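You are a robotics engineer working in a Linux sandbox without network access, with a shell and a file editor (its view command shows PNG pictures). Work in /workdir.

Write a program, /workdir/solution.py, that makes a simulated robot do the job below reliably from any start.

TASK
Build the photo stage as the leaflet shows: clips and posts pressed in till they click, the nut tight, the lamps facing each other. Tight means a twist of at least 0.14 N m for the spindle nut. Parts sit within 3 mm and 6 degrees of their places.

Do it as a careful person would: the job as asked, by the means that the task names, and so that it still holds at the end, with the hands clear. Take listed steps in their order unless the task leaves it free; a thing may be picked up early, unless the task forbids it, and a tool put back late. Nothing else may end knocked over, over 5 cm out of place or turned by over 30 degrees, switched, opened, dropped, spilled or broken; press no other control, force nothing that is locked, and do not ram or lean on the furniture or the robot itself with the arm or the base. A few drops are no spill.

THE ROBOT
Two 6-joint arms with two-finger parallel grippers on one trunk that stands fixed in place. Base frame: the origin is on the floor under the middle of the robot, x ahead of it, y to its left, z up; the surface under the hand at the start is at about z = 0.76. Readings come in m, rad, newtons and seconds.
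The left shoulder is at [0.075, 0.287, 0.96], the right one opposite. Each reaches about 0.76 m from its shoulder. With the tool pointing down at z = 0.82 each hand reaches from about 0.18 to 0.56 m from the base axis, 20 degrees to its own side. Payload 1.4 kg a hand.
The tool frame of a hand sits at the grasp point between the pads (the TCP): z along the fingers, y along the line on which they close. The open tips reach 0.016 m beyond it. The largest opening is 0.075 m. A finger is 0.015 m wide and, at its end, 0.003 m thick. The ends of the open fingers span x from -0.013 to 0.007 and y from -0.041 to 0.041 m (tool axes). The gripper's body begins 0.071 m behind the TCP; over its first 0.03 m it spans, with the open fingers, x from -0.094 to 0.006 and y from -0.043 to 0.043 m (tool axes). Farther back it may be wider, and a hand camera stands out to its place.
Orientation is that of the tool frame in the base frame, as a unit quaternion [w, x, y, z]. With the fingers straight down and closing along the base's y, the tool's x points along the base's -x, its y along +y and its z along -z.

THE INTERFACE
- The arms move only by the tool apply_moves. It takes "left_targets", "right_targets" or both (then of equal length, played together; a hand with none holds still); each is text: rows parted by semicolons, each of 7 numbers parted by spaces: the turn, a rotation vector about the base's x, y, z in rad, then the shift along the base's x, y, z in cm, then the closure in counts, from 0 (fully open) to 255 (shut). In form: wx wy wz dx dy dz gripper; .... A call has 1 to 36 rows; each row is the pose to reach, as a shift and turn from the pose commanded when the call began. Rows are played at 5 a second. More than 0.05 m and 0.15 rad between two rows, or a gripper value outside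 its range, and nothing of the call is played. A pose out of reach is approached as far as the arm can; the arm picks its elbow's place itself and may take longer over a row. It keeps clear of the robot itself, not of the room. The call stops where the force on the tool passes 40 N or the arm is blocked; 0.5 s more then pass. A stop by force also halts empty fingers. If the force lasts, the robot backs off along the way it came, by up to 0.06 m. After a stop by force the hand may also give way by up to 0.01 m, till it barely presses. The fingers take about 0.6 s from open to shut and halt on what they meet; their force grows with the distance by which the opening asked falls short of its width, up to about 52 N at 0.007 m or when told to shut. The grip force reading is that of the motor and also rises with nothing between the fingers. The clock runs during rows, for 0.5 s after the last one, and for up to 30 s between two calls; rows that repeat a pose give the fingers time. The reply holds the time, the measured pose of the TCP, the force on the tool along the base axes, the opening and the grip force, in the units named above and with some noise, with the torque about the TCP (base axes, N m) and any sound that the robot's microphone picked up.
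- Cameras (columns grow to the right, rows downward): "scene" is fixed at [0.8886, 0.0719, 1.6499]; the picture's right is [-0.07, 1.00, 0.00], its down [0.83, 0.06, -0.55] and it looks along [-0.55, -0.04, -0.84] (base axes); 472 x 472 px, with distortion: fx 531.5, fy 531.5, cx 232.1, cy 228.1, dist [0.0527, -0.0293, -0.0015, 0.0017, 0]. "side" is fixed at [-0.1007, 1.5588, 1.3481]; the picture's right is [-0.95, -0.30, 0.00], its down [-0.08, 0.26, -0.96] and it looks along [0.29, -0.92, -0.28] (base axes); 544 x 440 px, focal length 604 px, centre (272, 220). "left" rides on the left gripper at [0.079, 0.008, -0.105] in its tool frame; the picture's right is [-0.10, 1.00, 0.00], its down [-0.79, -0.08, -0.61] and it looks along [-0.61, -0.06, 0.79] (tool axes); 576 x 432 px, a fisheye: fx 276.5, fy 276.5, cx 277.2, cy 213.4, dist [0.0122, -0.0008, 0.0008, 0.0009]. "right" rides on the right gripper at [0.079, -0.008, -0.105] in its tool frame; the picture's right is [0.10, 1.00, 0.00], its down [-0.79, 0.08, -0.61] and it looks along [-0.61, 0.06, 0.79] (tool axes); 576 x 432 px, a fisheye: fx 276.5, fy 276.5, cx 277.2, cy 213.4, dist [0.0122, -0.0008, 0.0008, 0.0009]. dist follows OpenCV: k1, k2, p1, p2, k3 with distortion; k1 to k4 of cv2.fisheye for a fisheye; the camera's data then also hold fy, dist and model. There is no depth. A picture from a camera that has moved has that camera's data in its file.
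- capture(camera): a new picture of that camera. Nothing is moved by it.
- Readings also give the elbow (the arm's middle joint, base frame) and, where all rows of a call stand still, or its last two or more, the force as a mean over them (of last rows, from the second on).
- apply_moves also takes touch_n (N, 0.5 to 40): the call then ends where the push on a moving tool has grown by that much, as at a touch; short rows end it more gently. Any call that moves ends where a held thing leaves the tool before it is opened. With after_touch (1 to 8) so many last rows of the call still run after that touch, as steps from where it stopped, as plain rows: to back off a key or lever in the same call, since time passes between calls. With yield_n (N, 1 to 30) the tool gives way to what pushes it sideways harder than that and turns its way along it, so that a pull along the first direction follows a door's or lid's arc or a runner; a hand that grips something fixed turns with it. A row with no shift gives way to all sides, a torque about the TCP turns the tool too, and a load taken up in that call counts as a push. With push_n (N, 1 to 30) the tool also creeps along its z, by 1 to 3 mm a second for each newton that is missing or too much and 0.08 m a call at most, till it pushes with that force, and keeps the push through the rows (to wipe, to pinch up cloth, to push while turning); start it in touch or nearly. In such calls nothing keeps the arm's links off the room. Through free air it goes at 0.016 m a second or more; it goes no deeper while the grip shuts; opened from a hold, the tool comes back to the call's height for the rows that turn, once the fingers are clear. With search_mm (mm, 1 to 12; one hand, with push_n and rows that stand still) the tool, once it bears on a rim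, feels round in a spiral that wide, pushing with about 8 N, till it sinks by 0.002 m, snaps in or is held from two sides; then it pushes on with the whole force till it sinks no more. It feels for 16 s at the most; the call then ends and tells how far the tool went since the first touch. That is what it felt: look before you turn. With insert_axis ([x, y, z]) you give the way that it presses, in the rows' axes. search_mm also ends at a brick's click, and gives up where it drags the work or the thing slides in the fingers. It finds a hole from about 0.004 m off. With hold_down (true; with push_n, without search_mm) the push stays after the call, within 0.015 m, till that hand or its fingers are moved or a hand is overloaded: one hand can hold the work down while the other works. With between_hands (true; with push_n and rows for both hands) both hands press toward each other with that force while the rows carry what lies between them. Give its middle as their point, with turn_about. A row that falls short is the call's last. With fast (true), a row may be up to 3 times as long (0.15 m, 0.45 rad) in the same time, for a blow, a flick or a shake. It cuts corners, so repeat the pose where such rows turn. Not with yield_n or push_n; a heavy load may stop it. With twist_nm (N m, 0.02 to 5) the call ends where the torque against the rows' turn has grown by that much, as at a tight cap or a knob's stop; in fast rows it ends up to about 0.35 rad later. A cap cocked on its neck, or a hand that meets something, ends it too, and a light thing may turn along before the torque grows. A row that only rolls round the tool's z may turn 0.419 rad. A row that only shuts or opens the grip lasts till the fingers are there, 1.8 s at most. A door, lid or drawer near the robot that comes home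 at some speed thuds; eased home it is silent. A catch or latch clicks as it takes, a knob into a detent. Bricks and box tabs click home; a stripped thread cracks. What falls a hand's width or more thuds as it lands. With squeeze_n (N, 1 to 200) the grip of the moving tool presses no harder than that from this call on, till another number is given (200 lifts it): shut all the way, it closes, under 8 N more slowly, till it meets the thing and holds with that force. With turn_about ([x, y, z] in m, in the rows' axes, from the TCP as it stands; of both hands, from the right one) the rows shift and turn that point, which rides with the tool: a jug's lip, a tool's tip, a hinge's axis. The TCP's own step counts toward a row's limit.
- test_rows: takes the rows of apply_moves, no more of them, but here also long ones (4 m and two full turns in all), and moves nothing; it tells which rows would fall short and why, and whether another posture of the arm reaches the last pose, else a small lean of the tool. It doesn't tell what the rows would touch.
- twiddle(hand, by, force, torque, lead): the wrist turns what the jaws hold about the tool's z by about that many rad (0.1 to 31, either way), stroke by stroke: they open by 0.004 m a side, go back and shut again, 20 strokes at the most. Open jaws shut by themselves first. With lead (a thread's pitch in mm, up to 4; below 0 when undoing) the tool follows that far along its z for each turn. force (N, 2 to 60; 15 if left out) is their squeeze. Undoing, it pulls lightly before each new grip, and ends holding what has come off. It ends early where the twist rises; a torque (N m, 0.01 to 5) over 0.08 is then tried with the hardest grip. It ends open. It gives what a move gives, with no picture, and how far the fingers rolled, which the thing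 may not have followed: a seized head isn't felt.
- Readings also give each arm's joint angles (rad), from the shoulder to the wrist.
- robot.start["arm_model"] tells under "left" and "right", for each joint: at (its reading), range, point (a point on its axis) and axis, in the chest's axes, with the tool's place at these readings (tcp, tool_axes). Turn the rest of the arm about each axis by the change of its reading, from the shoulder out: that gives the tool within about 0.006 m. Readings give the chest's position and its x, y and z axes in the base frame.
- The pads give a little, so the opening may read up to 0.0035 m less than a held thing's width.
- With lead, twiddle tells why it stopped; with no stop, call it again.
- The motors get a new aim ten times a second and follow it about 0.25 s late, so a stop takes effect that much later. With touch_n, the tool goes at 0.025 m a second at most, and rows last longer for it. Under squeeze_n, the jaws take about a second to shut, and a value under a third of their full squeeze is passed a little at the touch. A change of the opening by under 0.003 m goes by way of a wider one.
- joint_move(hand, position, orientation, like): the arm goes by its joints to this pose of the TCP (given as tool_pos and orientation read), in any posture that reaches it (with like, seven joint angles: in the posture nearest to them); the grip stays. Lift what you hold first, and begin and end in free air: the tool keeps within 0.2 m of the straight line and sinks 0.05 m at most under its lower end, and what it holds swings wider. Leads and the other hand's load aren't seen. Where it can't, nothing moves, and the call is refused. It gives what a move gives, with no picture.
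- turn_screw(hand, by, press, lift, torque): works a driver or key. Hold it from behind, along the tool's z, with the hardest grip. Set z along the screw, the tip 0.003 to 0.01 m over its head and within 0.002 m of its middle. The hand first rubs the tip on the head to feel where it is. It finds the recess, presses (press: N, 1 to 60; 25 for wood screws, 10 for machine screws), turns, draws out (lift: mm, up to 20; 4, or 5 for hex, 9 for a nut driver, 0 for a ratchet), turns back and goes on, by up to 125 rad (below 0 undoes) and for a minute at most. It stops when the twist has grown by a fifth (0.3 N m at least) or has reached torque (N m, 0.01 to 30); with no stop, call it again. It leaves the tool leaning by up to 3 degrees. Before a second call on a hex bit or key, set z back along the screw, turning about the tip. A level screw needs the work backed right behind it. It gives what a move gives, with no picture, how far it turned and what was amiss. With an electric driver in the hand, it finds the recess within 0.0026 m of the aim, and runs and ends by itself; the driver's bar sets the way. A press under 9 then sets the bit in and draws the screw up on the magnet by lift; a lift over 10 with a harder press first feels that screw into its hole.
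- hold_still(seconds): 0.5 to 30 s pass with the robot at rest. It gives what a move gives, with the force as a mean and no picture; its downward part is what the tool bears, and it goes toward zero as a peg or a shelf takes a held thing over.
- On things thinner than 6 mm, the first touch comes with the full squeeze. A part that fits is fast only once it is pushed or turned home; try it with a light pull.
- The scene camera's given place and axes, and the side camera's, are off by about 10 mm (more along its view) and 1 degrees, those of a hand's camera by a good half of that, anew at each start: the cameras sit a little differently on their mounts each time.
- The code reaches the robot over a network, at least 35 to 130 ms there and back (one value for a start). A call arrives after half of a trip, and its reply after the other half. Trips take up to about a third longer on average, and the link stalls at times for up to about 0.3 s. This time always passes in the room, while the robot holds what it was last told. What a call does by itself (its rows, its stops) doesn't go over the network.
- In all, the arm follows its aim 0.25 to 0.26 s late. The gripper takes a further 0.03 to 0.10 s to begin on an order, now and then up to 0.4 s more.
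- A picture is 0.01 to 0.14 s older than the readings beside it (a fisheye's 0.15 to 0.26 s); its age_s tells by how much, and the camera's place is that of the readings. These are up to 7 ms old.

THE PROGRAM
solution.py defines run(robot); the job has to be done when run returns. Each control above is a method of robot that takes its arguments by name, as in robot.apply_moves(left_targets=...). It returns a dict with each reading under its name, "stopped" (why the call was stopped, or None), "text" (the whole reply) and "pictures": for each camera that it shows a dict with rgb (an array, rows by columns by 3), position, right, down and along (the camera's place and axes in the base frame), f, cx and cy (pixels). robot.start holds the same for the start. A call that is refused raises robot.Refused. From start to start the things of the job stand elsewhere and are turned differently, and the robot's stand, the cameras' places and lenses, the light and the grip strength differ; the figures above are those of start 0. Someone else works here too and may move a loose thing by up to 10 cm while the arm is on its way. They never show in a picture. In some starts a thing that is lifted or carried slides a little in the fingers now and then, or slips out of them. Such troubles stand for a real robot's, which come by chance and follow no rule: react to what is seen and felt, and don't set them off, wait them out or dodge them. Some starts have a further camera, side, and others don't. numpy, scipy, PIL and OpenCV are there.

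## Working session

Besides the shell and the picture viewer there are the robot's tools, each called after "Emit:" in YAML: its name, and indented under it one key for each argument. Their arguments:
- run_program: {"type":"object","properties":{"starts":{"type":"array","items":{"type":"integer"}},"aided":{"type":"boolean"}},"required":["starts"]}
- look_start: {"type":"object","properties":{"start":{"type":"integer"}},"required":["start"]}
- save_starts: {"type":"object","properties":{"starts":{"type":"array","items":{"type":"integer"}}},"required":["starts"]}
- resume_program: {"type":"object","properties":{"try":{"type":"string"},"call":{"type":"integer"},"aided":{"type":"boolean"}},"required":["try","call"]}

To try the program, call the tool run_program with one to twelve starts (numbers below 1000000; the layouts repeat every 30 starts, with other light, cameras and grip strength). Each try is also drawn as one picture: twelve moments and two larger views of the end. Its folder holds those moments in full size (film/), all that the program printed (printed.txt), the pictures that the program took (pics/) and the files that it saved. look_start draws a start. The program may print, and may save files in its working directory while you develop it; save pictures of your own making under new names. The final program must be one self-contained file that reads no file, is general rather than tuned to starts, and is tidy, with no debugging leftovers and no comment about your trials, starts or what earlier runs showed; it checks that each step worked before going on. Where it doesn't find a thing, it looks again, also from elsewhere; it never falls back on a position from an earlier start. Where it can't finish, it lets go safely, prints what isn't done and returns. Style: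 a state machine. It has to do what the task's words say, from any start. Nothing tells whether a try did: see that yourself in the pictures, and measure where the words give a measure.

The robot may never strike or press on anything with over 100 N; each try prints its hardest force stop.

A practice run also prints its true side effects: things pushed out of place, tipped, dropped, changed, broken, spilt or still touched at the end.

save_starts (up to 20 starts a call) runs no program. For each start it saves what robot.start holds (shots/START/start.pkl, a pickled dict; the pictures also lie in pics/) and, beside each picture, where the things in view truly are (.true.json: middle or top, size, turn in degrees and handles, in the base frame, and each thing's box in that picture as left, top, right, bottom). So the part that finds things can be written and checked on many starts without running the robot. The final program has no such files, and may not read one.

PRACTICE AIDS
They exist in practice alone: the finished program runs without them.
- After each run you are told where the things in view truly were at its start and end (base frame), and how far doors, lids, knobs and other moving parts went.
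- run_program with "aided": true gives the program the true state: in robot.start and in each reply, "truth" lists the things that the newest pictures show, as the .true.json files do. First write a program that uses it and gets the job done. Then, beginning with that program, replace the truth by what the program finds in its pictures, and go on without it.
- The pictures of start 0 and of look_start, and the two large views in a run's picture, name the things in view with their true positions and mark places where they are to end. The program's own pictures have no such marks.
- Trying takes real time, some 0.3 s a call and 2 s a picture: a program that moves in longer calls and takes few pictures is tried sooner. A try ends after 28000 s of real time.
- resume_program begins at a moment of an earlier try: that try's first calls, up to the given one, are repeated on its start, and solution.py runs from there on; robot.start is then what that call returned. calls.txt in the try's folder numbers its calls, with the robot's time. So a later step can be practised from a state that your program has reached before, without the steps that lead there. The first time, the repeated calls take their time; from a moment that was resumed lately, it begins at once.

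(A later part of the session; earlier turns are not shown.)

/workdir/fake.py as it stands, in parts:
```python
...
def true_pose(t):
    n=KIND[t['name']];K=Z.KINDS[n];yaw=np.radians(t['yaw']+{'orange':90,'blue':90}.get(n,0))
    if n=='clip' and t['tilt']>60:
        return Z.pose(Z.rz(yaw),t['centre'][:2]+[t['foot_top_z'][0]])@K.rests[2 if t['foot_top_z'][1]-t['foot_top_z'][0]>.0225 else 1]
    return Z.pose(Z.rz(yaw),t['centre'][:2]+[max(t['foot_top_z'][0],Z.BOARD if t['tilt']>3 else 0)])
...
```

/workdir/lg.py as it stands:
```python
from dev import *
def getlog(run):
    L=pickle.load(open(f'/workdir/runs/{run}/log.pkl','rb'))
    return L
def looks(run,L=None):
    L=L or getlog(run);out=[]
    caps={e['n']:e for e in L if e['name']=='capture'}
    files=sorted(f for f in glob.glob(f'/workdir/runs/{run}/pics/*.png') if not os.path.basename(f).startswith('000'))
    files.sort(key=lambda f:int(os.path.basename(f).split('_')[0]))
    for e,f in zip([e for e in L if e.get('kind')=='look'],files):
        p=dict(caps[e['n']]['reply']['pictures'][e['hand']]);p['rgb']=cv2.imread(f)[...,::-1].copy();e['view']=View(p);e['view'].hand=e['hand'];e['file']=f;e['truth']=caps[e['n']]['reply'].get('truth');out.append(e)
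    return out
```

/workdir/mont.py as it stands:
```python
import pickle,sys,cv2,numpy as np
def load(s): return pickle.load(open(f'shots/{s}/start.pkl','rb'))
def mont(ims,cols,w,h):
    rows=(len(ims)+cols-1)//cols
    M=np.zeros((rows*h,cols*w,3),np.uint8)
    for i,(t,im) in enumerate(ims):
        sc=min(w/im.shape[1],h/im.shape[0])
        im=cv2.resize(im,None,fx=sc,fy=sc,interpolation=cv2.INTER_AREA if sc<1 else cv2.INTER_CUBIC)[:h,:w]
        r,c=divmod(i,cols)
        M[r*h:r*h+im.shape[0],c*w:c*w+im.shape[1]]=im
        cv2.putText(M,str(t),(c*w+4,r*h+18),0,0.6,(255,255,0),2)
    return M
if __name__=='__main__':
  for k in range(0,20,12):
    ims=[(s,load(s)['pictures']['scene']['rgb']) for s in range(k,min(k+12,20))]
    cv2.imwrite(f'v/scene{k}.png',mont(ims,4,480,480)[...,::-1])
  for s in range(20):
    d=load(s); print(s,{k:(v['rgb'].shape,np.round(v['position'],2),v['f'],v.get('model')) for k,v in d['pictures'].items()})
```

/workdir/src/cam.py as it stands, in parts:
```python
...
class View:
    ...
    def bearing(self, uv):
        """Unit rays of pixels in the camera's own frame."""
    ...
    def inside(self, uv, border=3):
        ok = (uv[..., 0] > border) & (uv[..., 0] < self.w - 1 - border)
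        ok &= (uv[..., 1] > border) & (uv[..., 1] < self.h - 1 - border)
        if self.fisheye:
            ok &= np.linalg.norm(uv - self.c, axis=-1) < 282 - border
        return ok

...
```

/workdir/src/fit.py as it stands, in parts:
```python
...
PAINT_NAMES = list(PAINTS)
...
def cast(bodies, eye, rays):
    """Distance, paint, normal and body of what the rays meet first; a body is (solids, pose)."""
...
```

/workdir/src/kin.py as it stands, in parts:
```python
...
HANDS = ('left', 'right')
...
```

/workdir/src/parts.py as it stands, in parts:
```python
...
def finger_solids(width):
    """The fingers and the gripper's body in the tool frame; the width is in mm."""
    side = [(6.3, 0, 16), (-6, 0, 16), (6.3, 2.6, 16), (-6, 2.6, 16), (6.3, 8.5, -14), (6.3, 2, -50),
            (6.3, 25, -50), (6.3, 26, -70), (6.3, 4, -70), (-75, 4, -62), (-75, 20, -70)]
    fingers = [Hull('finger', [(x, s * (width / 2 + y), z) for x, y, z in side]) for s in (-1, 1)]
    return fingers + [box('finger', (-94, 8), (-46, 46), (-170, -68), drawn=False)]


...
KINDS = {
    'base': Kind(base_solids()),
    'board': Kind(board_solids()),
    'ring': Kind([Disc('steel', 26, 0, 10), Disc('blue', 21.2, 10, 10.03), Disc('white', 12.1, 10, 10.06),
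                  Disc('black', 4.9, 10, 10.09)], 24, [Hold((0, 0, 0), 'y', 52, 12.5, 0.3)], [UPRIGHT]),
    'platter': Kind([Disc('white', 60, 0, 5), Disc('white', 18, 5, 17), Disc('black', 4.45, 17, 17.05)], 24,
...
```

View /workdir/v/ov.png

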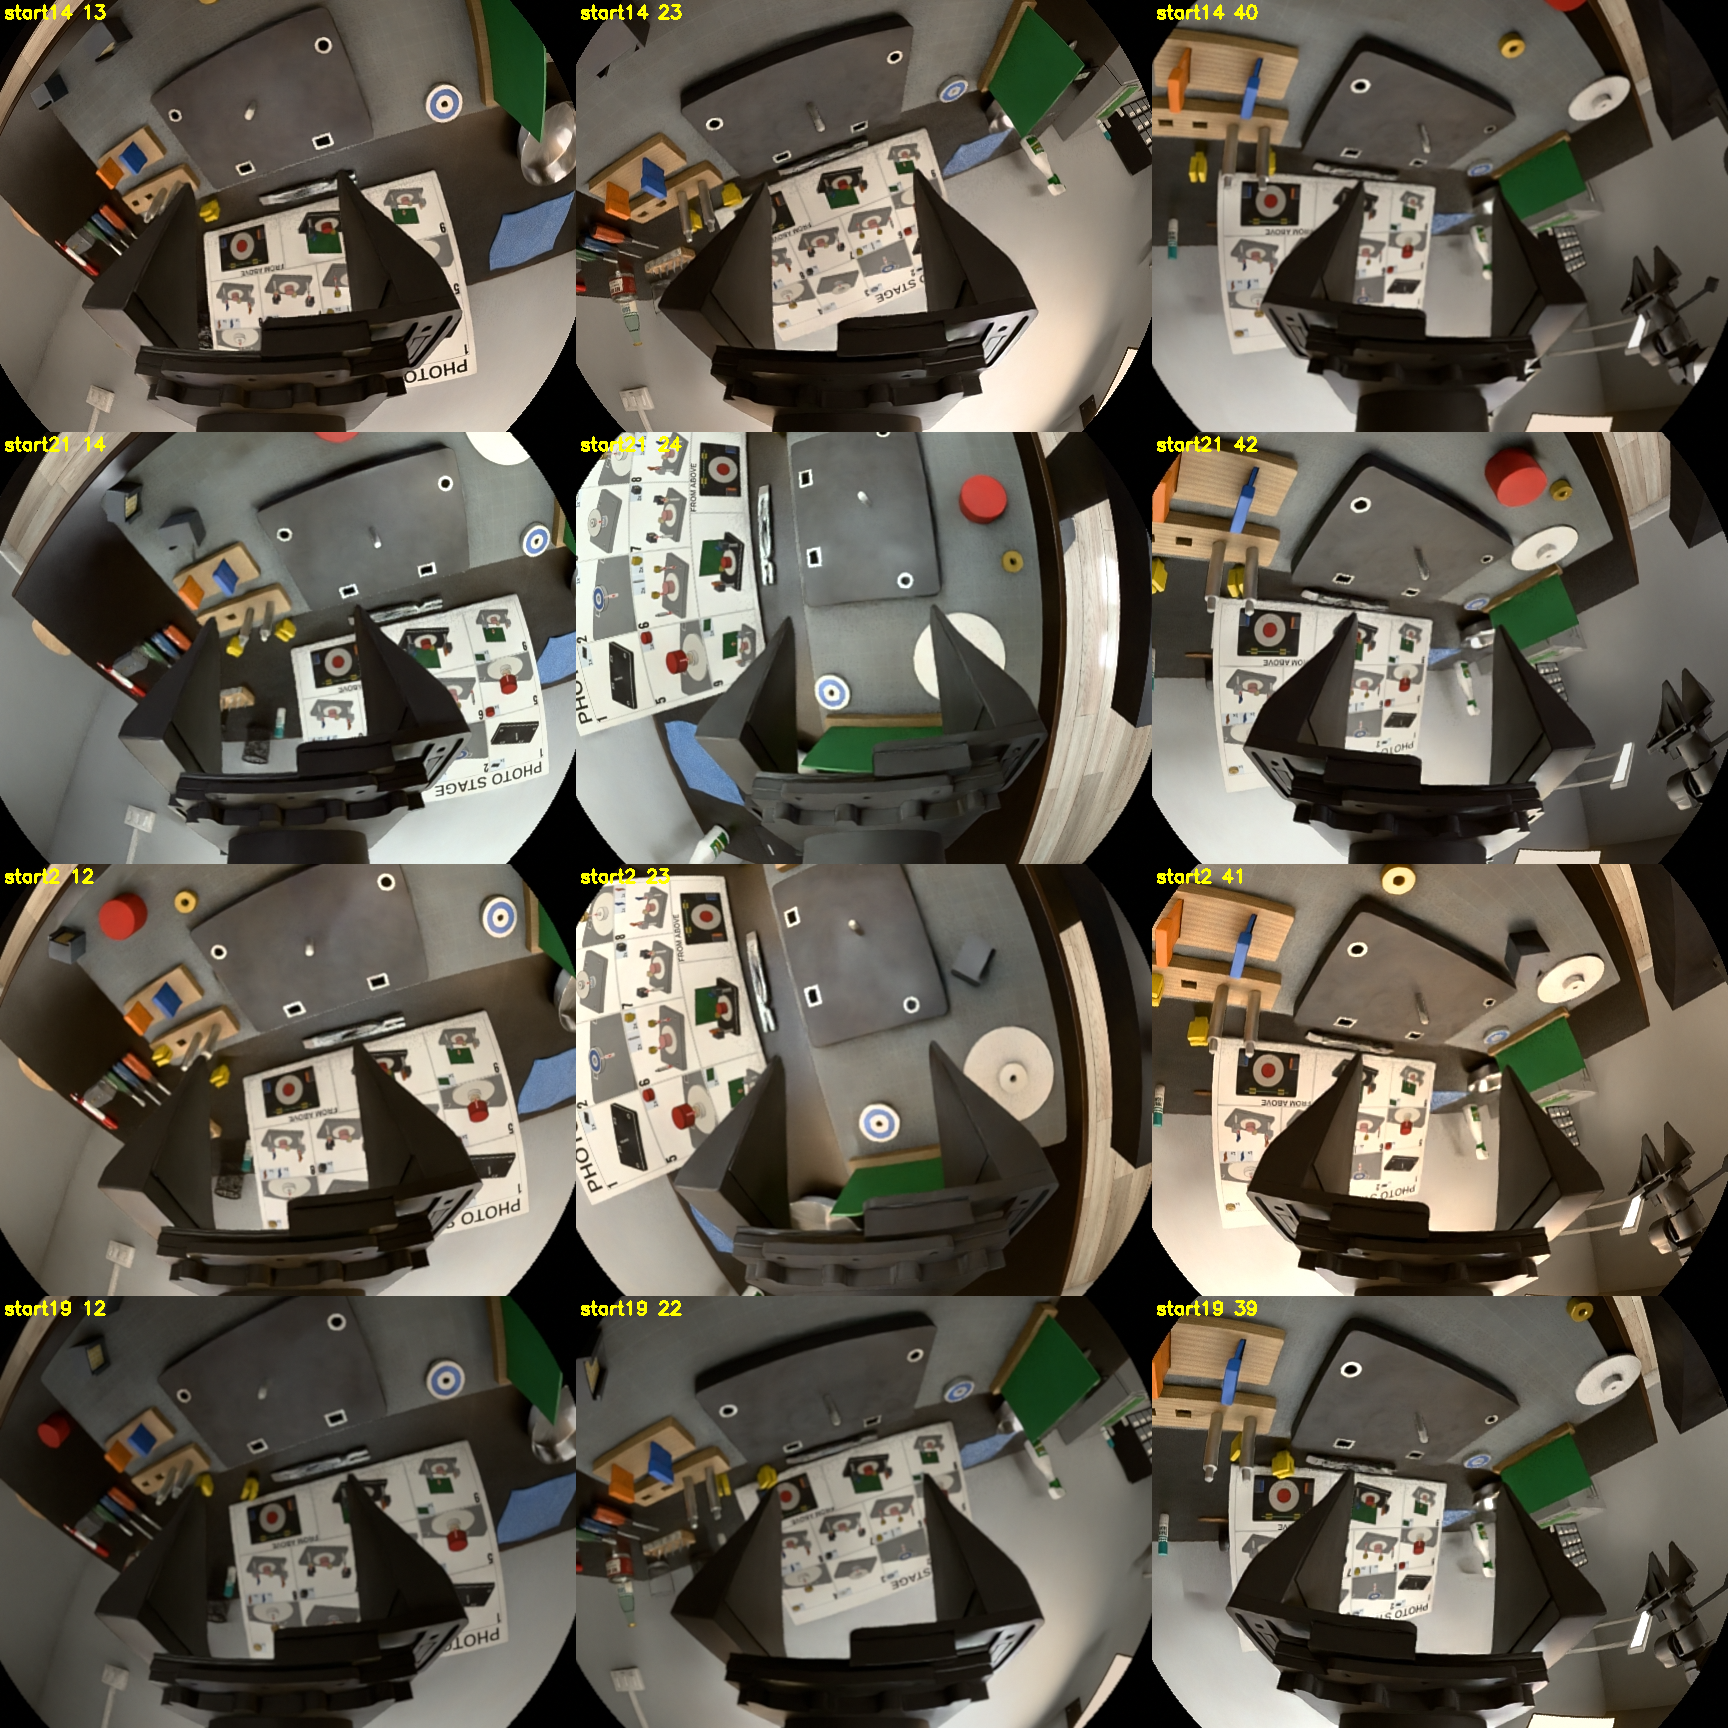

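```bash
cd /workdir; export OMP_NUM_THREADS=1; python - <<'E'
from lg import *
L=getlog('009_start7')
for e in L:
    if 'reply' in e and 160<=e['n']<=173: print(e['n'],e['name'],[(t['centre'],t['yaw'],t['size']) for t in e['reply'].get('truth',[]) if 'nut' in t['name']], [k for k in e['reply'] if not k.startswith(('left','right'))] if e['n']==161 else '')
import collections
S=collections.defaultdict(list)
for run in ['009_start14','009_start21','009_start2','009_start19','009_start7','009_start28']:
    L=getlog(run); V=looks(run,L); th=[e for e in V if e['tag'] not in('cal','mount')][0]['things']
    for e in V:
        if e['tag']=='mount': continue
        v=e['view']; things=th if e['tag']=='cal' else e['things']
        uv=np.stack(np.meshgrid(np.arange(0,v.w,2),np.arange(0,v.h,2)),-1)
        bodies=[(KINDS[t[0]].solids,t[4]) for t in things if t[1]]+[(finger_solids(round(e['arms'][h]['width']*1000)),e['tools'][h]) for h in HANDS]
        d,p,n,w=cast(bodies,e['cam'][:3,3],v.bearing(uv.reshape(-1,2))@e['cam'][:3,:3].T); p=p.reshape(uv.shape[:2]); p[~v.inside(uv,8)]=-1
        for i,name in enumerate(PAINT_NAMES):
            m=cv2.erode((p==i).astype(np.uint8),np.ones((5,5),np.uint8))>0
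            if m.sum()>4:
                px=v.rgb[::2,::2][m]; S[name].append(px[np.random.choice(len(px),40)])
    print(run,flush=True)
pickle.dump(dict(S),open('/tmp/col.pkl','wb'))
for k,x in S.items():
    x=np.concatenate(x); hsv=cv2.cvtColor(x[None].astype(np.float32)/255,cv2.COLOR_RGB2HSV)[0]; h=(hsv[:,0]+60)%360-60
    P=[3,10,50,90,97]; print('%7s'%k,len(x)//40,'H',np.percentile(h,P).round(),'S',np.percentile(hsv[:,1],P).round(2),'V',np.percentile(hsv[:,2]*255,P).round())
E
```

```text
160 capture [([0.434, -0.001, 0.844], 30.0, [0.026, 0.026, 0.012])] 
161 apply_moves [([0.434, -0.001, 0.844], 30.0, [0.026, 0.026, 0.012])] ['stopped', 'text', 'time', 'chest position', 'chest axes', 'truth', 'pictures']
162 apply_moves [([0.433, -0.001, 0.844], 31.0, [0.026, 0.026, 0.012])] 
163 apply_moves [([0.433, -0.001, 0.844], 31.0, [0.026, 0.026, 0.012])] 
164 apply_moves [([0.433, -0.001, 0.844], 31.0, [0.026, 0.026, 0.012])] 
165 apply_moves [([0.433, -0.001, 0.844], 31.0, [0.026, 0.026, 0.012])] 
166 apply_moves [([0.43, 0.0, 0.829], 31.0, [0.026, 0.026, 0.012])] 
167 apply_moves [([0.43, 0.0, 0.829], 31.0, [0.026, 0.026, 0.012])] 
168 apply_moves [([0.43, 0.0, 0.829], 31.0, [0.026, 0.026, 0.012])] 
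169 apply_moves [([0.43, 0.0, 0.829], 31.0, [0.026, 0.026, 0.012])] 
170 apply_moves [([0.43, 0.0, 0.829], 31.0, [0.026, 0.026, 0.012])] 
171 capture [([0.43, 0.0, 0.829], 31.0, [0.026, 0.026, 0.012])] 
172 twiddle [([0.43, 0.0, 0.829], 18.0, [0.026, 0.026, 0.012])] 
173 apply_moves [([0.43, -0.001, 0.829], 13.0, [0.026, 0.026, 0.012])] 
009_start14
009_start21
009_start2
009_start19
009_start7
009_start28
  white 188 H [ 23.  30.  38.  60. 100.] S [0.05 0.08 0.14 0.41 0.62] V [ 25.  52. 176. 232. 253.]
 finger 189 H [17. 26. 35. 46. 75.] S [0.04 0.1  0.47 0.86 1.  ] V [  6.  12.  32. 124. 213.]
  plate 183 H [22. 27. 34. 48. 84.] S [0.04 0.07 0.16 0.38 0.62] V [ 17.  39.  80. 108. 122.]
  slate 126 H [  0.  15.  34. 190. 218.] S [0.01 0.03 0.13 0.58 0.78] V [  9.  17.  56. 120. 137.]
   wood 161 H [ 28.  30.  34.  40. 213.] S [0.2  0.36 0.44 0.74 0.85] V [ 52.  67. 141. 190. 207.]
 yellow 134 H [37. 43. 47. 49. 50.] S [0.22 0.62 0.94 1.   1.  ] V [ 42.  68. 125. 186. 233.]
  board 189 H [31. 34. 45. 72. 98.] S [0.05 0.06 0.12 0.26 0.39] V [ 56.  70.  97. 126. 144.]
  brass 65 H [33. 37. 41. 45. 48.] S [0.15 0.37 0.81 0.97 1.  ] V [ 37.  60. 116. 224. 241.]
    red 72 H [ 4.  5.  8. 11. 45.] S [0.14 0.56 0.85 0.99 1.  ] V [ 42.  65. 113. 195. 213.]
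  steel 124 H [30. 32. 37. 49. 60.] S [0.07 0.12 0.31 0.49 0.63] V [ 39.  55.  84. 127. 167.]
 orange 47 H [ 21.  25.  28.  33. 215.] S [0.34 0.55 0.95 0.99 1.  ] V [ 37.  70. 144. 197. 231.]
   blue 78 H [ 27.  32. 215. 223. 230.] S [0.11 0.3  0.61 0.86 0.92] V [ 46.  65. 101. 174. 201.]
  green 96 H [ 35. 109. 124. 130. 133.] S [0.44 0.56 0.62 0.76 0.84] V [24. 49. 71. 88. 93.]
  black 37 H [  0.   0.  40.  60. 107.] S [0.   0.05 0.71 1.   1.  ] V [  0.   1.  13.  74. 145.]
   lens 37 H [36. 38. 43. 48. 58.] S [0.17 0.31 0.5  0.8  0.91] V [ 36.  55. 118. 166. 182.]
```

```bash
cd /workdir; python sl.py 009_start21 170 181 | cut -c1-190;  python ov.py 009_start21,blue 009_start21,lamp 009_start19,clip,0,120
```

```text
170       send r 16 dq [-238 -195  588 -354  156  216] lag [ -6  30  -6 -13  22  12] f [-1.2, -0.7, 0.7] w 0.075
170    travel right 0.075 True -> None 
171       send r 1 dq [-1  4  0  0  0  0] lag [ -5  25  -6 -13  22  13] f [-2.2, -0.3, 1.5] w 0.075
172       send r 1 dq [0 0 0 0 0 0] lag [ -5  25  -6 -13  22  13] f [-0.7, 0.0, 0.4] w 0.075
173   capture right
173     match r blue q0.45 52 [ 3.1  3.8 -5.1] [ 9.9 -3.6 -0.4] d189
174       send r 2 dq [-1  1  0 -9  5  0] lag [-3 25 -6 -4 17 13] f [-0.1, 1.1, 0.6] w 0.024
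175       send r 8 dq [   0   41   53 -103    2  -18] lag [ -9  46  28 -51 -27   0] f [-1.7, 0.4, 6.4] w 0.024
175    glide right 0.008 -> True 
176       send r 4 dq [ -1   0   3 -10   7   2] lag [-10  46  26 -43 -39  30] f [-2.1, 0.4, 8.9] w 0.0241
176    glide right 0.008 -> True 
177       send r 4 dq [ 0  0  1 -2  1  2] lag [-10  47  27 -42 -41  30] f [-2.2, 0.1, 8.5] w 0.0241
177    glide right 0.008 -> True 
178       send r 4 dq [0 0 1 0 2 2] lag [-10  49  26 -43 -44  29] f [-2.9, 0.6, 8.5] w 0.0241
178    glide right 0.008 -> True 
179       send r 6 dq [ -1   1   2 -12   9   7] lag [ -9  48  25 -31 -54  22] f [-3.1, 0.8, 7.5] w 0.0
179    close_on blue right -> False 
180       send r 2 dq [ -7   2   0 -41 -11  10] lag [ -2  45  24   9 -42  12] f [-0.4, 0.6, 5.7] w 0.028
181       send r 8 dq [   0  -50 -105  157    7    0] lag [ -2 -43 -15  13  16  12] f [-0.1, 0.3, -1.8] w 0.028
181    glide right 0.009 -> True 
```

View /workdir/v/ov.png

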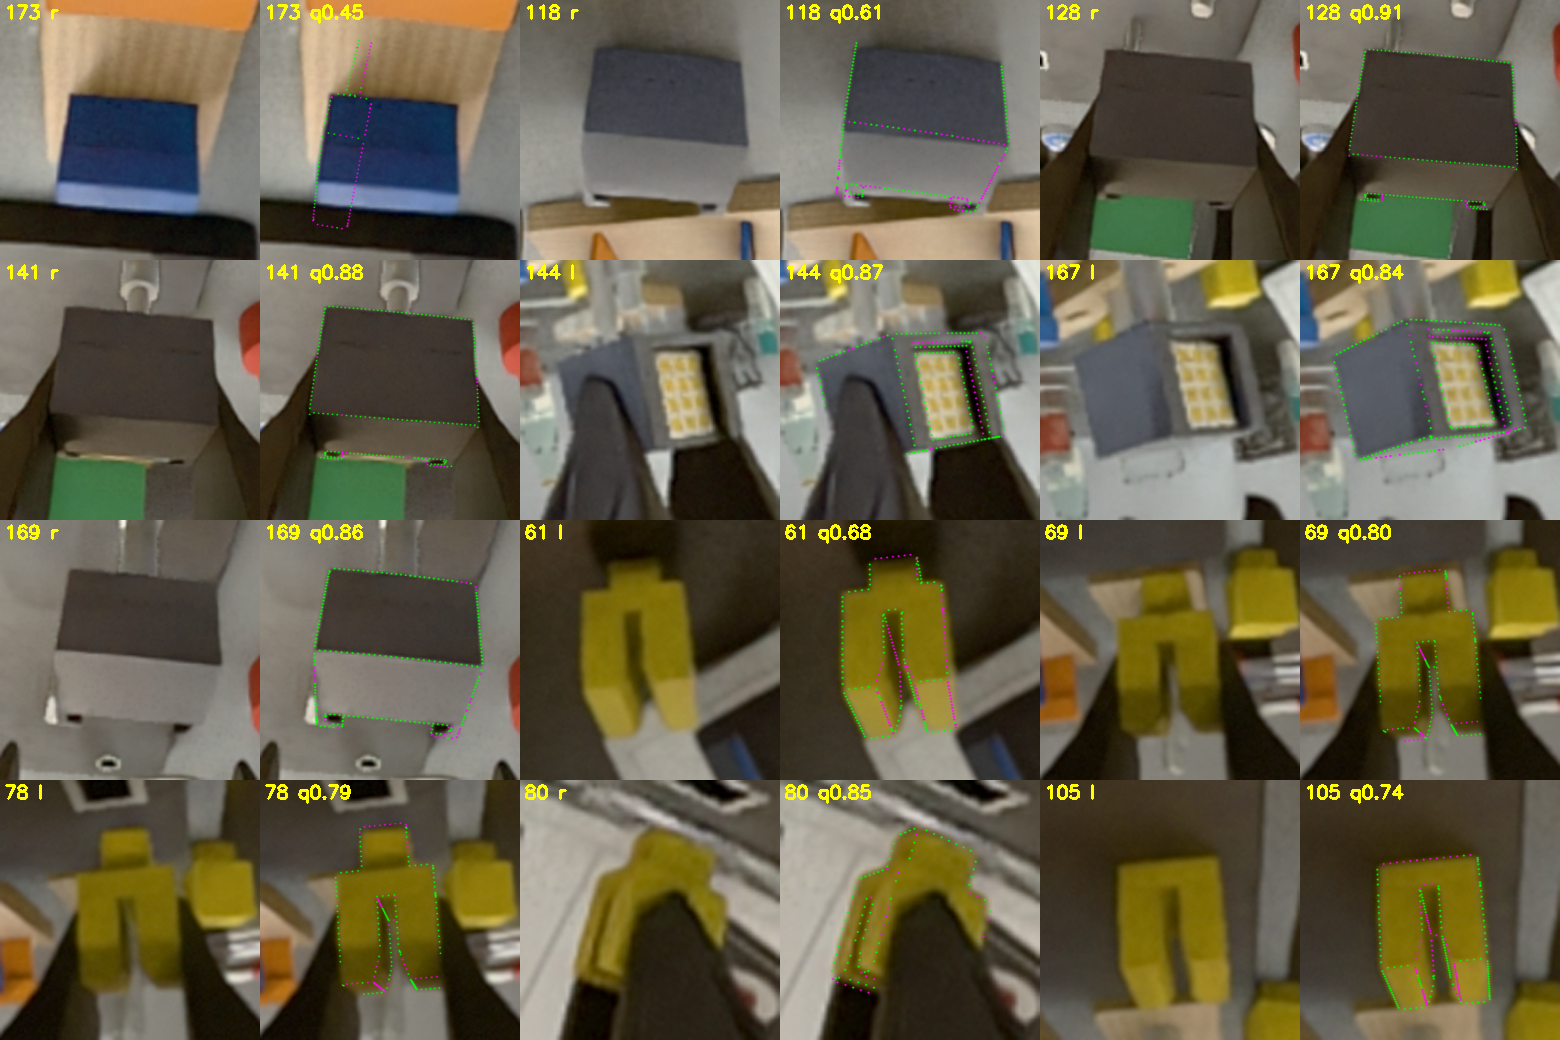

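```bash
cd /workdir; sed -n '166,175p' runs/009_start7/calls.txt | cut -c1-150; ls runs/009_start7; sed -i "s/+{'orange':90,'blue':90}.get(n,0)//" p1.py fake.py src/e5.py; python - <<'E'
from lg import *
L=getlog('009_start7')
for e in L:
    if e.get('kind')=='look' and e['n']==171:
        print(e['arms']['left']); print([(t[0],t[2]) for t in e['things']])
E
```

```text
166 301.4 s apply_moves
167 303.6 s apply_moves
168 304.6 s apply_moves
169 305.4 s apply_moves
170 306.1 s apply_moves
171 306.5 s capture
172 324.5 s twiddle
173 325.3 s apply_moves
174 325.4 s capture
175 327.0 s apply_moves
calls.txt
film
film.png
log.pkl
pics
printed.txt
solution.py
{'hand': 'left', 'friction': array([[0.0076, 0.0082, 0.0045, 0.0213, 0.0204, 0.0158],
       [0.0065, 0.0082, 0.0113, 0.0231, 0.0166, 0.0166]]), 'grip': 255, 'aim': array([-0.7397,  0.9695,  0.9321,  1.2048, -0.057 , -1.0751]), 'sure': True, 'heard': "time: 279.7\nleft_tool_pos: [0.4372, -0.0137, 0.8762]\nleft_orientation: [0.065, 0.799, 0.597, -0.015]\nleft_wrist_force: [-1.6, 1.2, 0.3]\nleft_ft_torque: [0.05, -0.03, 0.03]\nleft_width: 0.0245\nleft_finger_force: 34.1\nleft_joint angles: [0.756, 0.906, 0.0, 0.92, 1.194, 1.518, -1.098]\nleft_elbow: [0.2269, 0.143, 1.1214]\nright_tool_pos: [0.2955, -0.4777, 1.0566]\nright_orientation: [0.227, 0.291, 0.928, -0.051]\nright_wrist_force: [-0.2, -0.7, 0.5]\nright_ft_torque: [0.03, 0.04, -0.03]\nright_width: 0.0751\nright_finger_force: 0.1\nright_joint angles: [-0.677, -0.136, 0.0, 1.669, 1.143, 1.501, -0.052]\nright_elbow: [0.047, -0.2904, 1.2228]\nleft joints allow a turn about the tool's z of: [0.873, -3.316]\nchest position: [0.0003, 0.0001, 0.9601]\nchest axes: [[1.0, 0.0, 0.0], [0.0, 1.0, 0.0], [0.0, 0.0, 1.0]]time: 280.7\nleft_tool_pos: [0.437, -0.0123, 0.8761]\nleft_orientation: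 [0.062, 0.798, 0.599, -0.013]\nleft_wrist_force: [1.2, -2.0, 0.6]\nleft_ft_torque: [0.0, 0.04, -0.04]\nleft_width: 0.0245\nleft_finger_force: 34.5\nleft_joint angles: [0.756, 0.906, 0.0, 0.922, 1.196, 1.524, -1.096]\nleft_elbow: [0.2269, 0.143, 1.1214]\nright_tool_pos: [0.2955, -0.4777, 1.0567]\nright_orientation: [0.227, 0.291, 0.928, -0.051]\nright_wrist_force: [0.0, -0.1, 0.2]\nright_ft_torque: [0.01, 0.04, -0.03]\nright_width: 0.0751\nright_finger_force: 0.0\nright_joint angles: [-0.677, -0.136, 0.0, 1.669, 1.143, 1.501, -0.052]\nright_elbow: [0.047, -0.2904, 1.2228]\nleft joints allow a turn about the tool's z of: [0.873, -3.316]\nchest position: [0.0003, 0.0001, 0.9601]\nchest axes: [[1.0, 0.0, 0.0], [0.0, 1.0, 0.0], [0.0, 0.0, 1.0]]time: 281.5\nleft_tool_pos: [0.437, -0.0121, 0.8761]\nleft_orientation: [0.062, 0.798, 0.599, -0.014]\nleft_wrist_force: [1.6, -1.0, 0.6]\nleft_mean force: [2.01, -1.78, 0.17]\nleft_ft_torque: [-0.03, 0.01, 0.02]\nleft_width: 0.0245\nleft_finger_force: 34.1\nleft_joint angles: [0.756, 0.906, 0.0, 0.923, 1.196, 1.524, -1.096]\nleft_elbow: [0.2269, 0.143, 1.1214]\nright_tool_pos: [0.2955, -0.4777, 1.0567]\nright_orientation: [0.227, 0.291, 0.928, -0.051]\nright_wrist_force: [1.0, -0.7, -0.3]\nright_mean force: [0.15, -0.34, 0.18]\nright_ft_torque: [0.04, -0.02, 0.0]\nright_width: 0.0751\nright_finger_force: 0.2\nright_joint angles: [-0.677, -0.136, 0.0, 1.669, 1.143, 1.501, -0.052]\nright_elbow: [0.047, -0.2904, 1.2228]\nleft joints allow a turn about the tool's z of: [0.873, -3.316]\nchest position: [0.0003, 0.0001, 0.9601]\nchest axes: [[1.0, 0.0, 0.0], [0.0, 1.0, 0.0], [0.0, 0.0, 1.0]]time: 283.2\nleft_tool_pos: [0.4326, -0.0038, 0.8546]\nleft_orientation: [0.035, 0.798, 0.601, -0.025]\nleft_wrist_force: [-0.9, -0.3, -0.5]\nleft_ft_torque: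 [0.01, -0.05, 0.03]\nleft_width: 0.0245\nleft_finger_force: 34.3\nleft_joint angles: [0.745, 0.939, 0.0, 0.942, 1.199, 1.51, -1.105]\nleft_elbow: [0.2304, 0.1419, 1.1173]\nright_tool_pos: [0.2955, -0.4777, 1.0567]\nright_orientation: [0.227, 0.291, 0.928, -0.051]\nright_wrist_force: [0.1, -1.0, 0.6]\nright_ft_torque: [0.04, 0.03, 0.0]\nright_width: 0.0751\nright_finger_force: 0.0\nright_joint angles: [-0.677, -0.136, 0.0, 1.669, 1.143, 1.501, -0.052]\nright_elbow: [0.047, -0.2904, 1.2228]\nleft joints allow a turn about the tool's z of: [0.873, -3.316]\nchest position: [0.0003, 0.0001, 0.9601]\nchest axes: [[1.0, 0.0, 0.0], [0.0, 1.0, 0.0], [0.0, 0.0, 1.0]]time: 285.7\nleft_tool_pos: [0.4333, -0.003, 0.8551]\nleft_orientation: [0.035, 0.797, 0.602, -0.022]\nleft_wrist_force: [-0.5, 0.7, -0.5]\nleft_ft_torque: [-0.05, 0.04, -0.03]\nleft_width: 0.0245\nleft_finger_force: 34.1\nleft_joint angles: [0.744, 0.939, 0.0, 0.942, 1.197, 1.513, -1.101]\nleft_elbow: [0.2304, 0.1419, 1.1173]\nright_tool_pos: [0.2955, -0.4777, 1.0567]\nright_orientation: [0.228, 0.291, 0.928, -0.051]\nright_wrist_force: [1.0, -0.8, 0.3]\nright_ft_torque: [0.01, -0.03, 0.0]\nright_width: 0.0751\nright_finger_force: 0.2\nright_joint angles: [-0.677, -0.136, 0.0, 1.669, 1.143, 1.501, -0.052]\nright_elbow: [0.047, -0.2904, 1.2228]\nleft joints allow a turn about the tool's z of: [0.873, -3.316]\nchest position: [0.0003, 0.0001, 0.9601]\nchest axes: [[1.0, 0.0, 0.0], [0.0, 1.0, 0.0], [0.0, 0.0, 1.0]]time: 287.6\nleft_tool_pos: [0.4345, -0.0057, 0.8563]\nleft_orientation: [0.04, 0.805, 0.591, -0.026]\nleft_wrist_force: [0.1, 0.2, 0.0]\nleft_ft_torque: [-0.07, -0.01, -0.01]\nleft_width: 0.0245\nleft_finger_force: 34.3\nleft_joint angles: [0.744, 0.939, 0.0, 0.937, 1.199, 1.504, -1.127]\nleft_elbow: [0.2304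, 0.1419, 1.1173]\nright_tool_pos: [0.2955, -0.4778, 1.0568]\nright_orientation: [0.228, 0.291, 0.928, -0.051]\nright_wrist_force: [-0.1, 0.4, -0.2]\nright_ft_torque: [0.04, 0.0, -0.03]\nright_width: 0.0751\nright_finger_force: 0.1\nright_joint angles: [-0.677, -0.138, 0.0, 1.669, 1.143, 1.501, -0.054]\nright_elbow: [0.0466, -0.2901, 1.2217]\nleft joints allow a turn about the tool's z of: [0.873, -3.316]\nchest position: [0.0003, 0.0001, 0.9601]\nchest axes: [[1.0, 0.0, 0.0], [0.0, 1.0, 0.0], [0.0, 0.0, 1.0]]time: 288.4\nleft_tool_pos: [0.4347, -0.0057, 0.8565]\nleft_orientation: [0.04, 0.805, 0.591, -0.026]\nleft_wrist_force: [1.7, -0.8, -0.5]\nleft_ft_torque: [0.02, 0.01, -0.01]\nleft_width: 0.0245\nleft_finger_force: 34.5\nleft_joint angles: [0.744, 0.939, 0.0, 0.937, 1.197, 1.504, -1.127]\nleft_elbow: [0.2333, 0.1433, 1.1178]\nright_tool_pos: [0.2955, -0.4778, 1.0568]\nright_orientation: [0.228, 0.291, 0.928, -0.051]\nright_wrist_force: [0.1, -0.2, -0.6]\nright_ft_torque: [0.04, 0.0, 0.0]\nright_width: 0.0751\nright_finger_force: 0.2\nright_joint angles: [-0.677, -0.138, 0.0, 1.669, 1.143, 1.501, -0.054]\nright_elbow: [0.0466, -0.2901, 1.2217]\nleft joints allow a turn about the tool's z of: [0.873, -3.316]\nchest position: [0.0003, 0.0001, 0.9601]\nchest axes: [[1.0, 0.0, 0.0], [0.0, 1.0, 0.0], [0.0, 0.0, 1.0]]time: 290.4\nleft_tool_pos: [0.4341, -0.0043, 0.8567]\nleft_orientation: [0.039, 0.797, 0.602, -0.024]\nleft_wrist_force: [0.8, -0.4, 0.4]\nleft_ft_torque: [-0.05, 0.0, -0.05]\nleft_width: 0.0245\nleft_finger_force: 34.6\nleft_joint angles: [0.744, 0.939, 0.0, 0.935, 1.197, 1.51, -1.103]\nleft_elbow: [0.2333, 0.1433, 1.1178]\nright_tool_pos: [0.2955, -0.4778, 1.0568]\nright_orientation: [0.228, 0.291, 0.928, -0.051]\nright_wrist_force: [0.2, -1.1, 0.0]\nright_ft_torque: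 [0.06, 0.0, 0.0]\nright_width: 0.0751\nright_finger_force: 0.1\nright_joint angles: [-0.677, -0.138, 0.0, 1.669, 1.143, 1.501, -0.054]\nright_elbow: [0.0466, -0.2901, 1.2217]\nleft joints allow a turn about the tool's z of: [0.873, -3.142]\nchest position: [0.0003, 0.0001, 0.9601]\nchest axes: [[1.0, 0.0, 0.0], [0.0, 1.0, 0.0], [0.0, 0.0, 1.0]]time: 291.2\nleft_tool_pos: [0.4339, -0.0043, 0.8567]\nleft_orientation: [0.039, 0.797, 0.602, -0.024]\nleft_wrist_force: [0.4, 0.2, -0.9]\nleft_ft_torque: [-0.02, 0.02, -0.06]\nleft_width: 0.0245\nleft_finger_force: 34.5\nleft_joint angles: [0.744, 0.939, 0.0, 0.935, 1.199, 1.51, -1.101]\nleft_elbow: [0.2314, 0.141, 1.1152]\nright_tool_pos: [0.2955, -0.4778, 1.0568]\nright_orientation: [0.228, 0.291, 0.928, -0.051]\nright_wrist_force: [1.1, 0.1, 0.2]\nright_ft_torque: [0.04, 0.0, -0.02]\nright_width: 0.0751\nright_finger_force: 0.1\nright_joint angles: [-0.677, -0.138, 0.0, 1.669, 1.143, 1.501, -0.054]\nright_elbow: [0.0466, -0.2901, 1.2217]\nleft joints allow a turn about the tool's z of: [0.873, -3.316]\nchest position: [0.0003, 0.0001, 0.9601]\nchest axes: [[1.0, 0.0, 0.0], [0.0, 1.0, 0.0], [0.0, 0.0, 1.0]]time: 292.0\nleft_tool_pos: [0.4339, -0.0042, 0.8567]\nleft_orientation: [0.039, 0.797, 0.602, -0.024]\nleft_wrist_force: [0.2, -0.5, -0.9]\nleft_mean force: [0.42, -0.92, -0.12]\nleft_ft_torque: [0.0, -0.02, -0.07]\nleft_width: 0.0245\nleft_finger_force: 34.4\nleft_joint angles: [0.744, 0.939, 0.0, 0.937, 1.199, 1.51, -1.101]\nleft_elbow: [0.2314, 0.141, 1.1152]\nright_tool_pos: [0.2955, -0.4778, 1.0568]\nright_orientation: [0.228, 0.291, 0.928, -0.051]\nright_wrist_force: [1.0, -1.2, 0.1]\nright_mean force: [0.19, 0.21, 0.09]\nright_ft_torque: [0.05, -0.02, 0.0]\nright_width: 0.0751\nright_finger_force: 0.0\nright_joint angles: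 [-0.677, -0.138, 0.0, 1.669, 1.143, 1.501, -0.054]\nright_elbow: [0.0466, -0.2901, 1.2217]\nleft joints allow a turn about the tool's z of: [0.873, -3.316]\nchest position: [0.0003, 0.0001, 0.9601]\nchest axes: [[1.0, 0.0, 0.0], [0.0, 1.0, 0.0], [0.0, 0.0, 1.0]]time: 293.5\nleft_tool_pos: [0.4339, -0.004, 0.8566]\nleft_orientation: [0.039, 0.797, 0.602, -0.024]\nleft_wrist_force: [0.0, -1.4, -0.4]\nleft_ft_torque: [-0.05, 0.04, -0.04]\nleft_width: 0.0245\nleft_finger_force: 34.6\nleft_joint angles: [0.744, 0.939, 0.0, 0.937, 1.199, 1.51, -1.101]\nleft_elbow: [0.2323, 0.144, 1.1173]\nright_tool_pos: [0.2955, -0.4778, 1.0568]\nright_orientation: [0.228, 0.291, 0.928, -0.051]\nright_wrist_force: [-0.3, 0.4, 0.3]\nright_ft_torque: [0.06, 0.03, -0.01]\nright_width: 0.0751\nright_finger_force: 0.1\nright_joint angles: [-0.677, -0.138, 0.0, 1.669, 1.143, 1.503, -0.054]\nright_elbow: [0.0466, -0.2901, 1.2217]\nleft joints allow a turn about the tool's z of: [0.873, -3.316]\nchest position: [0.0003, 0.0001, 0.9601]\nchest axes: [[1.0, 0.0, 0.0], [0.0, 1.0, 0.0], [0.0, 0.0, 1.0]]time: 295.4\nleft_tool_pos: [0.4333, -0.0042, 0.8567]\nleft_orientation: [0.039, 0.792, 0.609, -0.025]\nleft_wrist_force: [0.9, -1.5, -1.0]\nleft_ft_torque: [-0.05, 0.01, -0.02]\nleft_width: 0.0245\nleft_finger_force: 34.1\nleft_joint angles: [0.744, 0.939, 0.0, 0.937, 1.199, 1.508, -1.086]\nleft_elbow: [0.2323, 0.144, 1.1173]\nright_tool_pos: [0.2955, -0.4778, 1.0569]\nright_orientation: [0.228, 0.291, 0.928, -0.051]\nright_wrist_force: [-0.1, 0.0, -0.4]\nright_ft_torque: [0.03, -0.05, 0.0]\nright_width: 0.0751\nright_finger_force: 0.2\nright_joint angles: [-0.677, -0.138, 0.0, 1.669, 1.143, 1.503, -0.054]\nright_elbow: [0.0466, -0.2901, 1.2217]\nleft joints allow a turn about the tool's z of: [0.873, -3.142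]\nchest position: [0.0003, 0.0001, 0.9601]\nchest axes: [[1.0, 0.0, 0.0], [0.0, 1.0, 0.0], [0.0, 0.0, 1.0]]time: 296.2\nleft_tool_pos: [0.433, -0.004, 0.8567]\nleft_orientation: [0.038, 0.792, 0.609, -0.025]\nleft_wrist_force: [-1.8, 1.0, -1.4]\nleft_ft_torque: [-0.04, -0.01, 0.0]\nleft_width: 0.0245\nleft_finger_force: 34.3\nleft_joint angles: [0.744, 0.939, 0.0, 0.937, 1.199, 1.508, -1.086]\nleft_elbow: [0.2323, 0.144, 1.1173]\nright_tool_pos: [0.2955, -0.4778, 1.0569]\nright_orientation: [0.228, 0.291, 0.928, -0.051]\nright_wrist_force: [0.2, 0.5, 0.2]\nright_ft_torque: [0.05, -0.02, 0.01]\nright_width: 0.0751\nright_finger_force: 0.0\nright_joint angles: [-0.677, -0.138, 0.0, 1.669, 1.143, 1.503, -0.054]\nright_elbow: [0.0466, -0.2901, 1.2217]\nleft joints allow a turn about the tool's z of: [0.873, -3.142]\nchest position: [0.0003, 0.0001, 0.9601]\nchest axes: [[1.0, 0.0, 0.0], [0.0, 1.0, 0.0], [0.0, 0.0, 1.0]]time: 298.2\nleft_tool_pos: [0.4327, -0.004, 0.8565]\nleft_orientation: [0.038, 0.793, 0.608, -0.027]\nleft_wrist_force: [-2.6, 2.4, -0.7]\nleft_ft_torque: [-0.08, -0.02, -0.06]\nleft_width: 0.0245\nleft_finger_force: 34.5\nleft_joint angles: [0.742, 0.939, 0.0, 0.937, 1.201, 1.504, -1.087]\nleft_elbow: [0.2323, 0.144, 1.1173]\nright_tool_pos: [0.2955, -0.4779, 1.0569]\nright_orientation: [0.228, 0.291, 0.928, -0.051]\nright_wrist_force: [1.1, -0.1, 0.1]\nright_ft_torque: [0.04, 0.0, -0.02]\nright_width: 0.0751\nright_finger_force: 0.1\nright_joint angles: [-0.677, -0.138, 0.0, 1.669, 1.143, 1.503, -0.054]\nright_elbow: [0.0466, -0.2901, 1.2217]\nleft joints allow a turn about the tool's z of: [0.873, -3.142]\nchest position: [0.0003, 0.0001, 0.9601]\nchest axes: [[1.0, 0.0, 0.0], [0.0, 1.0, 0.0], [0.0, 0.0, 1.0]]time: 299.0\nleft_tool_pos: [0.433, -0.0043, 0.8566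]\nleft_orientation: [0.039, 0.792, 0.609, -0.026]\nleft_wrist_force: [-0.2, -0.4, -0.4]\nleft_ft_torque: [-0.06, 0.01, -0.04]\nleft_width: 0.0245\nleft_finger_force: 34.0\nleft_joint angles: [0.742, 0.939, 0.0, 0.935, 1.199, 1.504, -1.087]\nleft_elbow: [0.2323, 0.144, 1.1173]\nright_tool_pos: [0.2955, -0.4779, 1.0569]\nright_orientation: [0.228, 0.291, 0.928, -0.051]\nright_wrist_force: [-0.3, -0.1, 0.0]\nright_ft_torque: [0.0, 0.01, -0.05]\nright_width: 0.0751\nright_finger_force: 0.0\nright_joint angles: [-0.677, -0.138, 0.0, 1.669, 1.143, 1.503, -0.054]\nright_elbow: [0.0466, -0.2901, 1.2217]\nleft joints allow a turn about the tool's z of: [0.873, -3.142]\nchest position: [0.0003, 0.0001, 0.9601]\nchest axes: [[1.0, 0.0, 0.0], [0.0, 1.0, 0.0], [0.0, 0.0, 1.0]]time: 301.4\nleft_tool_pos: [0.4295, -0.0026, 0.8405]\nleft_orientation: [0.023, 0.792, 0.609, -0.031]\nleft_wrist_force: [-3.3, 2.1, 1.5]\nleft_ft_torque: [-0.11, -0.28, -0.01]\nleft_width: 0.0248\nleft_finger_force: 34.9\nleft_joint angles: [0.744, 0.972, 0.0, 0.939, 1.197, 1.503, -1.086]\nleft_elbow: [0.2354, 0.1407, 1.1073]\nright_tool_pos: [0.2955, -0.4779, 1.0569]\nright_orientation: [0.228, 0.291, 0.928, -0.051]\nright_wrist_force: [1.5, -0.8, 0.2]\nright_ft_torque: [0.01, 0.04, 0.0]\nright_width: 0.0751\nright_finger_force: 0.0\nright_joint angles: [-0.677, -0.138, 0.0, 1.669, 1.143, 1.503, -0.054]\nright_elbow: [0.0472, -0.2907, 1.2193]\nleft joints allow a turn about the tool's z of: [0.873, -3.142]\nchest position: [0.0002, 0.0001, 0.9601]\nchest axes: [[1.0, 0.0, 0.0001], [0.0, 1.0, 0.0], [-0.0001, 0.0, 1.0]]time: 303.6\nleft_tool_pos: [0.4295, -0.0043, 0.8398]\nleft_orientation: [0.025, 0.793, 0.608, -0.032]\nleft_wrist_force: [0.5, -0.3, 7.5]\nleft_ft_torque: [-0.05, -0.06, -0.01]\nleft_width: 0.0248\nleft_finger_force: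 34.8\nleft_joint angles: [0.745, 0.974, 0.0, 0.937, 1.192, 1.499, -1.086]\nleft_elbow: [0.2357, 0.1389, 1.108]\nright_tool_pos: [0.2955, -0.4779, 1.057]\nright_orientation: [0.228, 0.291, 0.928, -0.051]\nright_wrist_force: [0.3, -1.0, -1.1]\nright_ft_torque: [0.06, -0.01, -0.05]\nright_width: 0.0751\nright_finger_force: 0.1\nright_joint angles: [-0.677, -0.138, 0.0, 1.669, 1.143, 1.503, -0.054]\nright_elbow: [0.0472, -0.2907, 1.2193]\nleft joints allow a turn about the tool's z of: [0.873, -3.316]\nchest position: [0.0002, 0.0001, 0.9601]\nchest axes: [[1.0, 0.0, 0.0001], [0.0, 1.0, 0.0], [-0.0001, 0.0, 1.0]]time: 304.6\nleft_tool_pos: [0.4301, -0.003, 0.8415]\nleft_orientation: [0.025, 0.792, 0.61, -0.031]\nleft_wrist_force: [-3.8, 2.0, -0.1]\nleft_ft_torque: [-0.12, -0.23, -0.05]\nleft_width: 0.0248\nleft_finger_force: 34.9\nleft_joint angles: [0.744, 0.97, 0.0, 0.937, 1.196, 1.503, -1.084]\nleft_elbow: [0.2354, 0.1381, 1.1078]\nright_tool_pos: [0.2954, -0.4779, 1.057]\nright_orientation: [0.229, 0.291, 0.928, -0.052]\nright_wrist_force: [1.4, 0.7, 0.4]\nright_ft_torque: [0.05, 0.02, -0.02]\nright_width: 0.0751\nright_finger_force: 0.1\nright_joint angles: [-0.677, -0.138, 0.0, 1.669, 1.143, 1.503, -0.054]\nright_elbow: [0.0472, -0.2907, 1.2193]\nleft joints allow a turn about the tool's z of: [0.873, -3.142]\nchest position: [0.0003, 0.0001, 0.9601]\nchest axes: [[1.0, 0.0, 0.0001], [0.0, 1.0, 0.0], [-0.0001, 0.0, 1.0]]", 'q': array([-0.7437,  0.9705,  0.9373,  1.1959, -0.068 , -1.084 ]), 'width': 0.0248, 'play': array([ 0.7935, -0.0387, -0.2601,  0.4431,  0.9174,  0.7394]), 'strain': array([0., 0., 0., 0., 0., 0.]), 'load': array([ 0.    , 11.338 ,  4.8199,  0.0172, -0.0337,  0.0002])}
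[('base', None), ('board', None), ('ring', 0), ('platter', 0), ('plinth', None), ('backdrop', None), ('lamp', None), ('orange', None), ('lamp', None), ('blue', None), ('nut', 'left'), ('clip', None), ('clip', None), ('post', None), ('post', None)]
```

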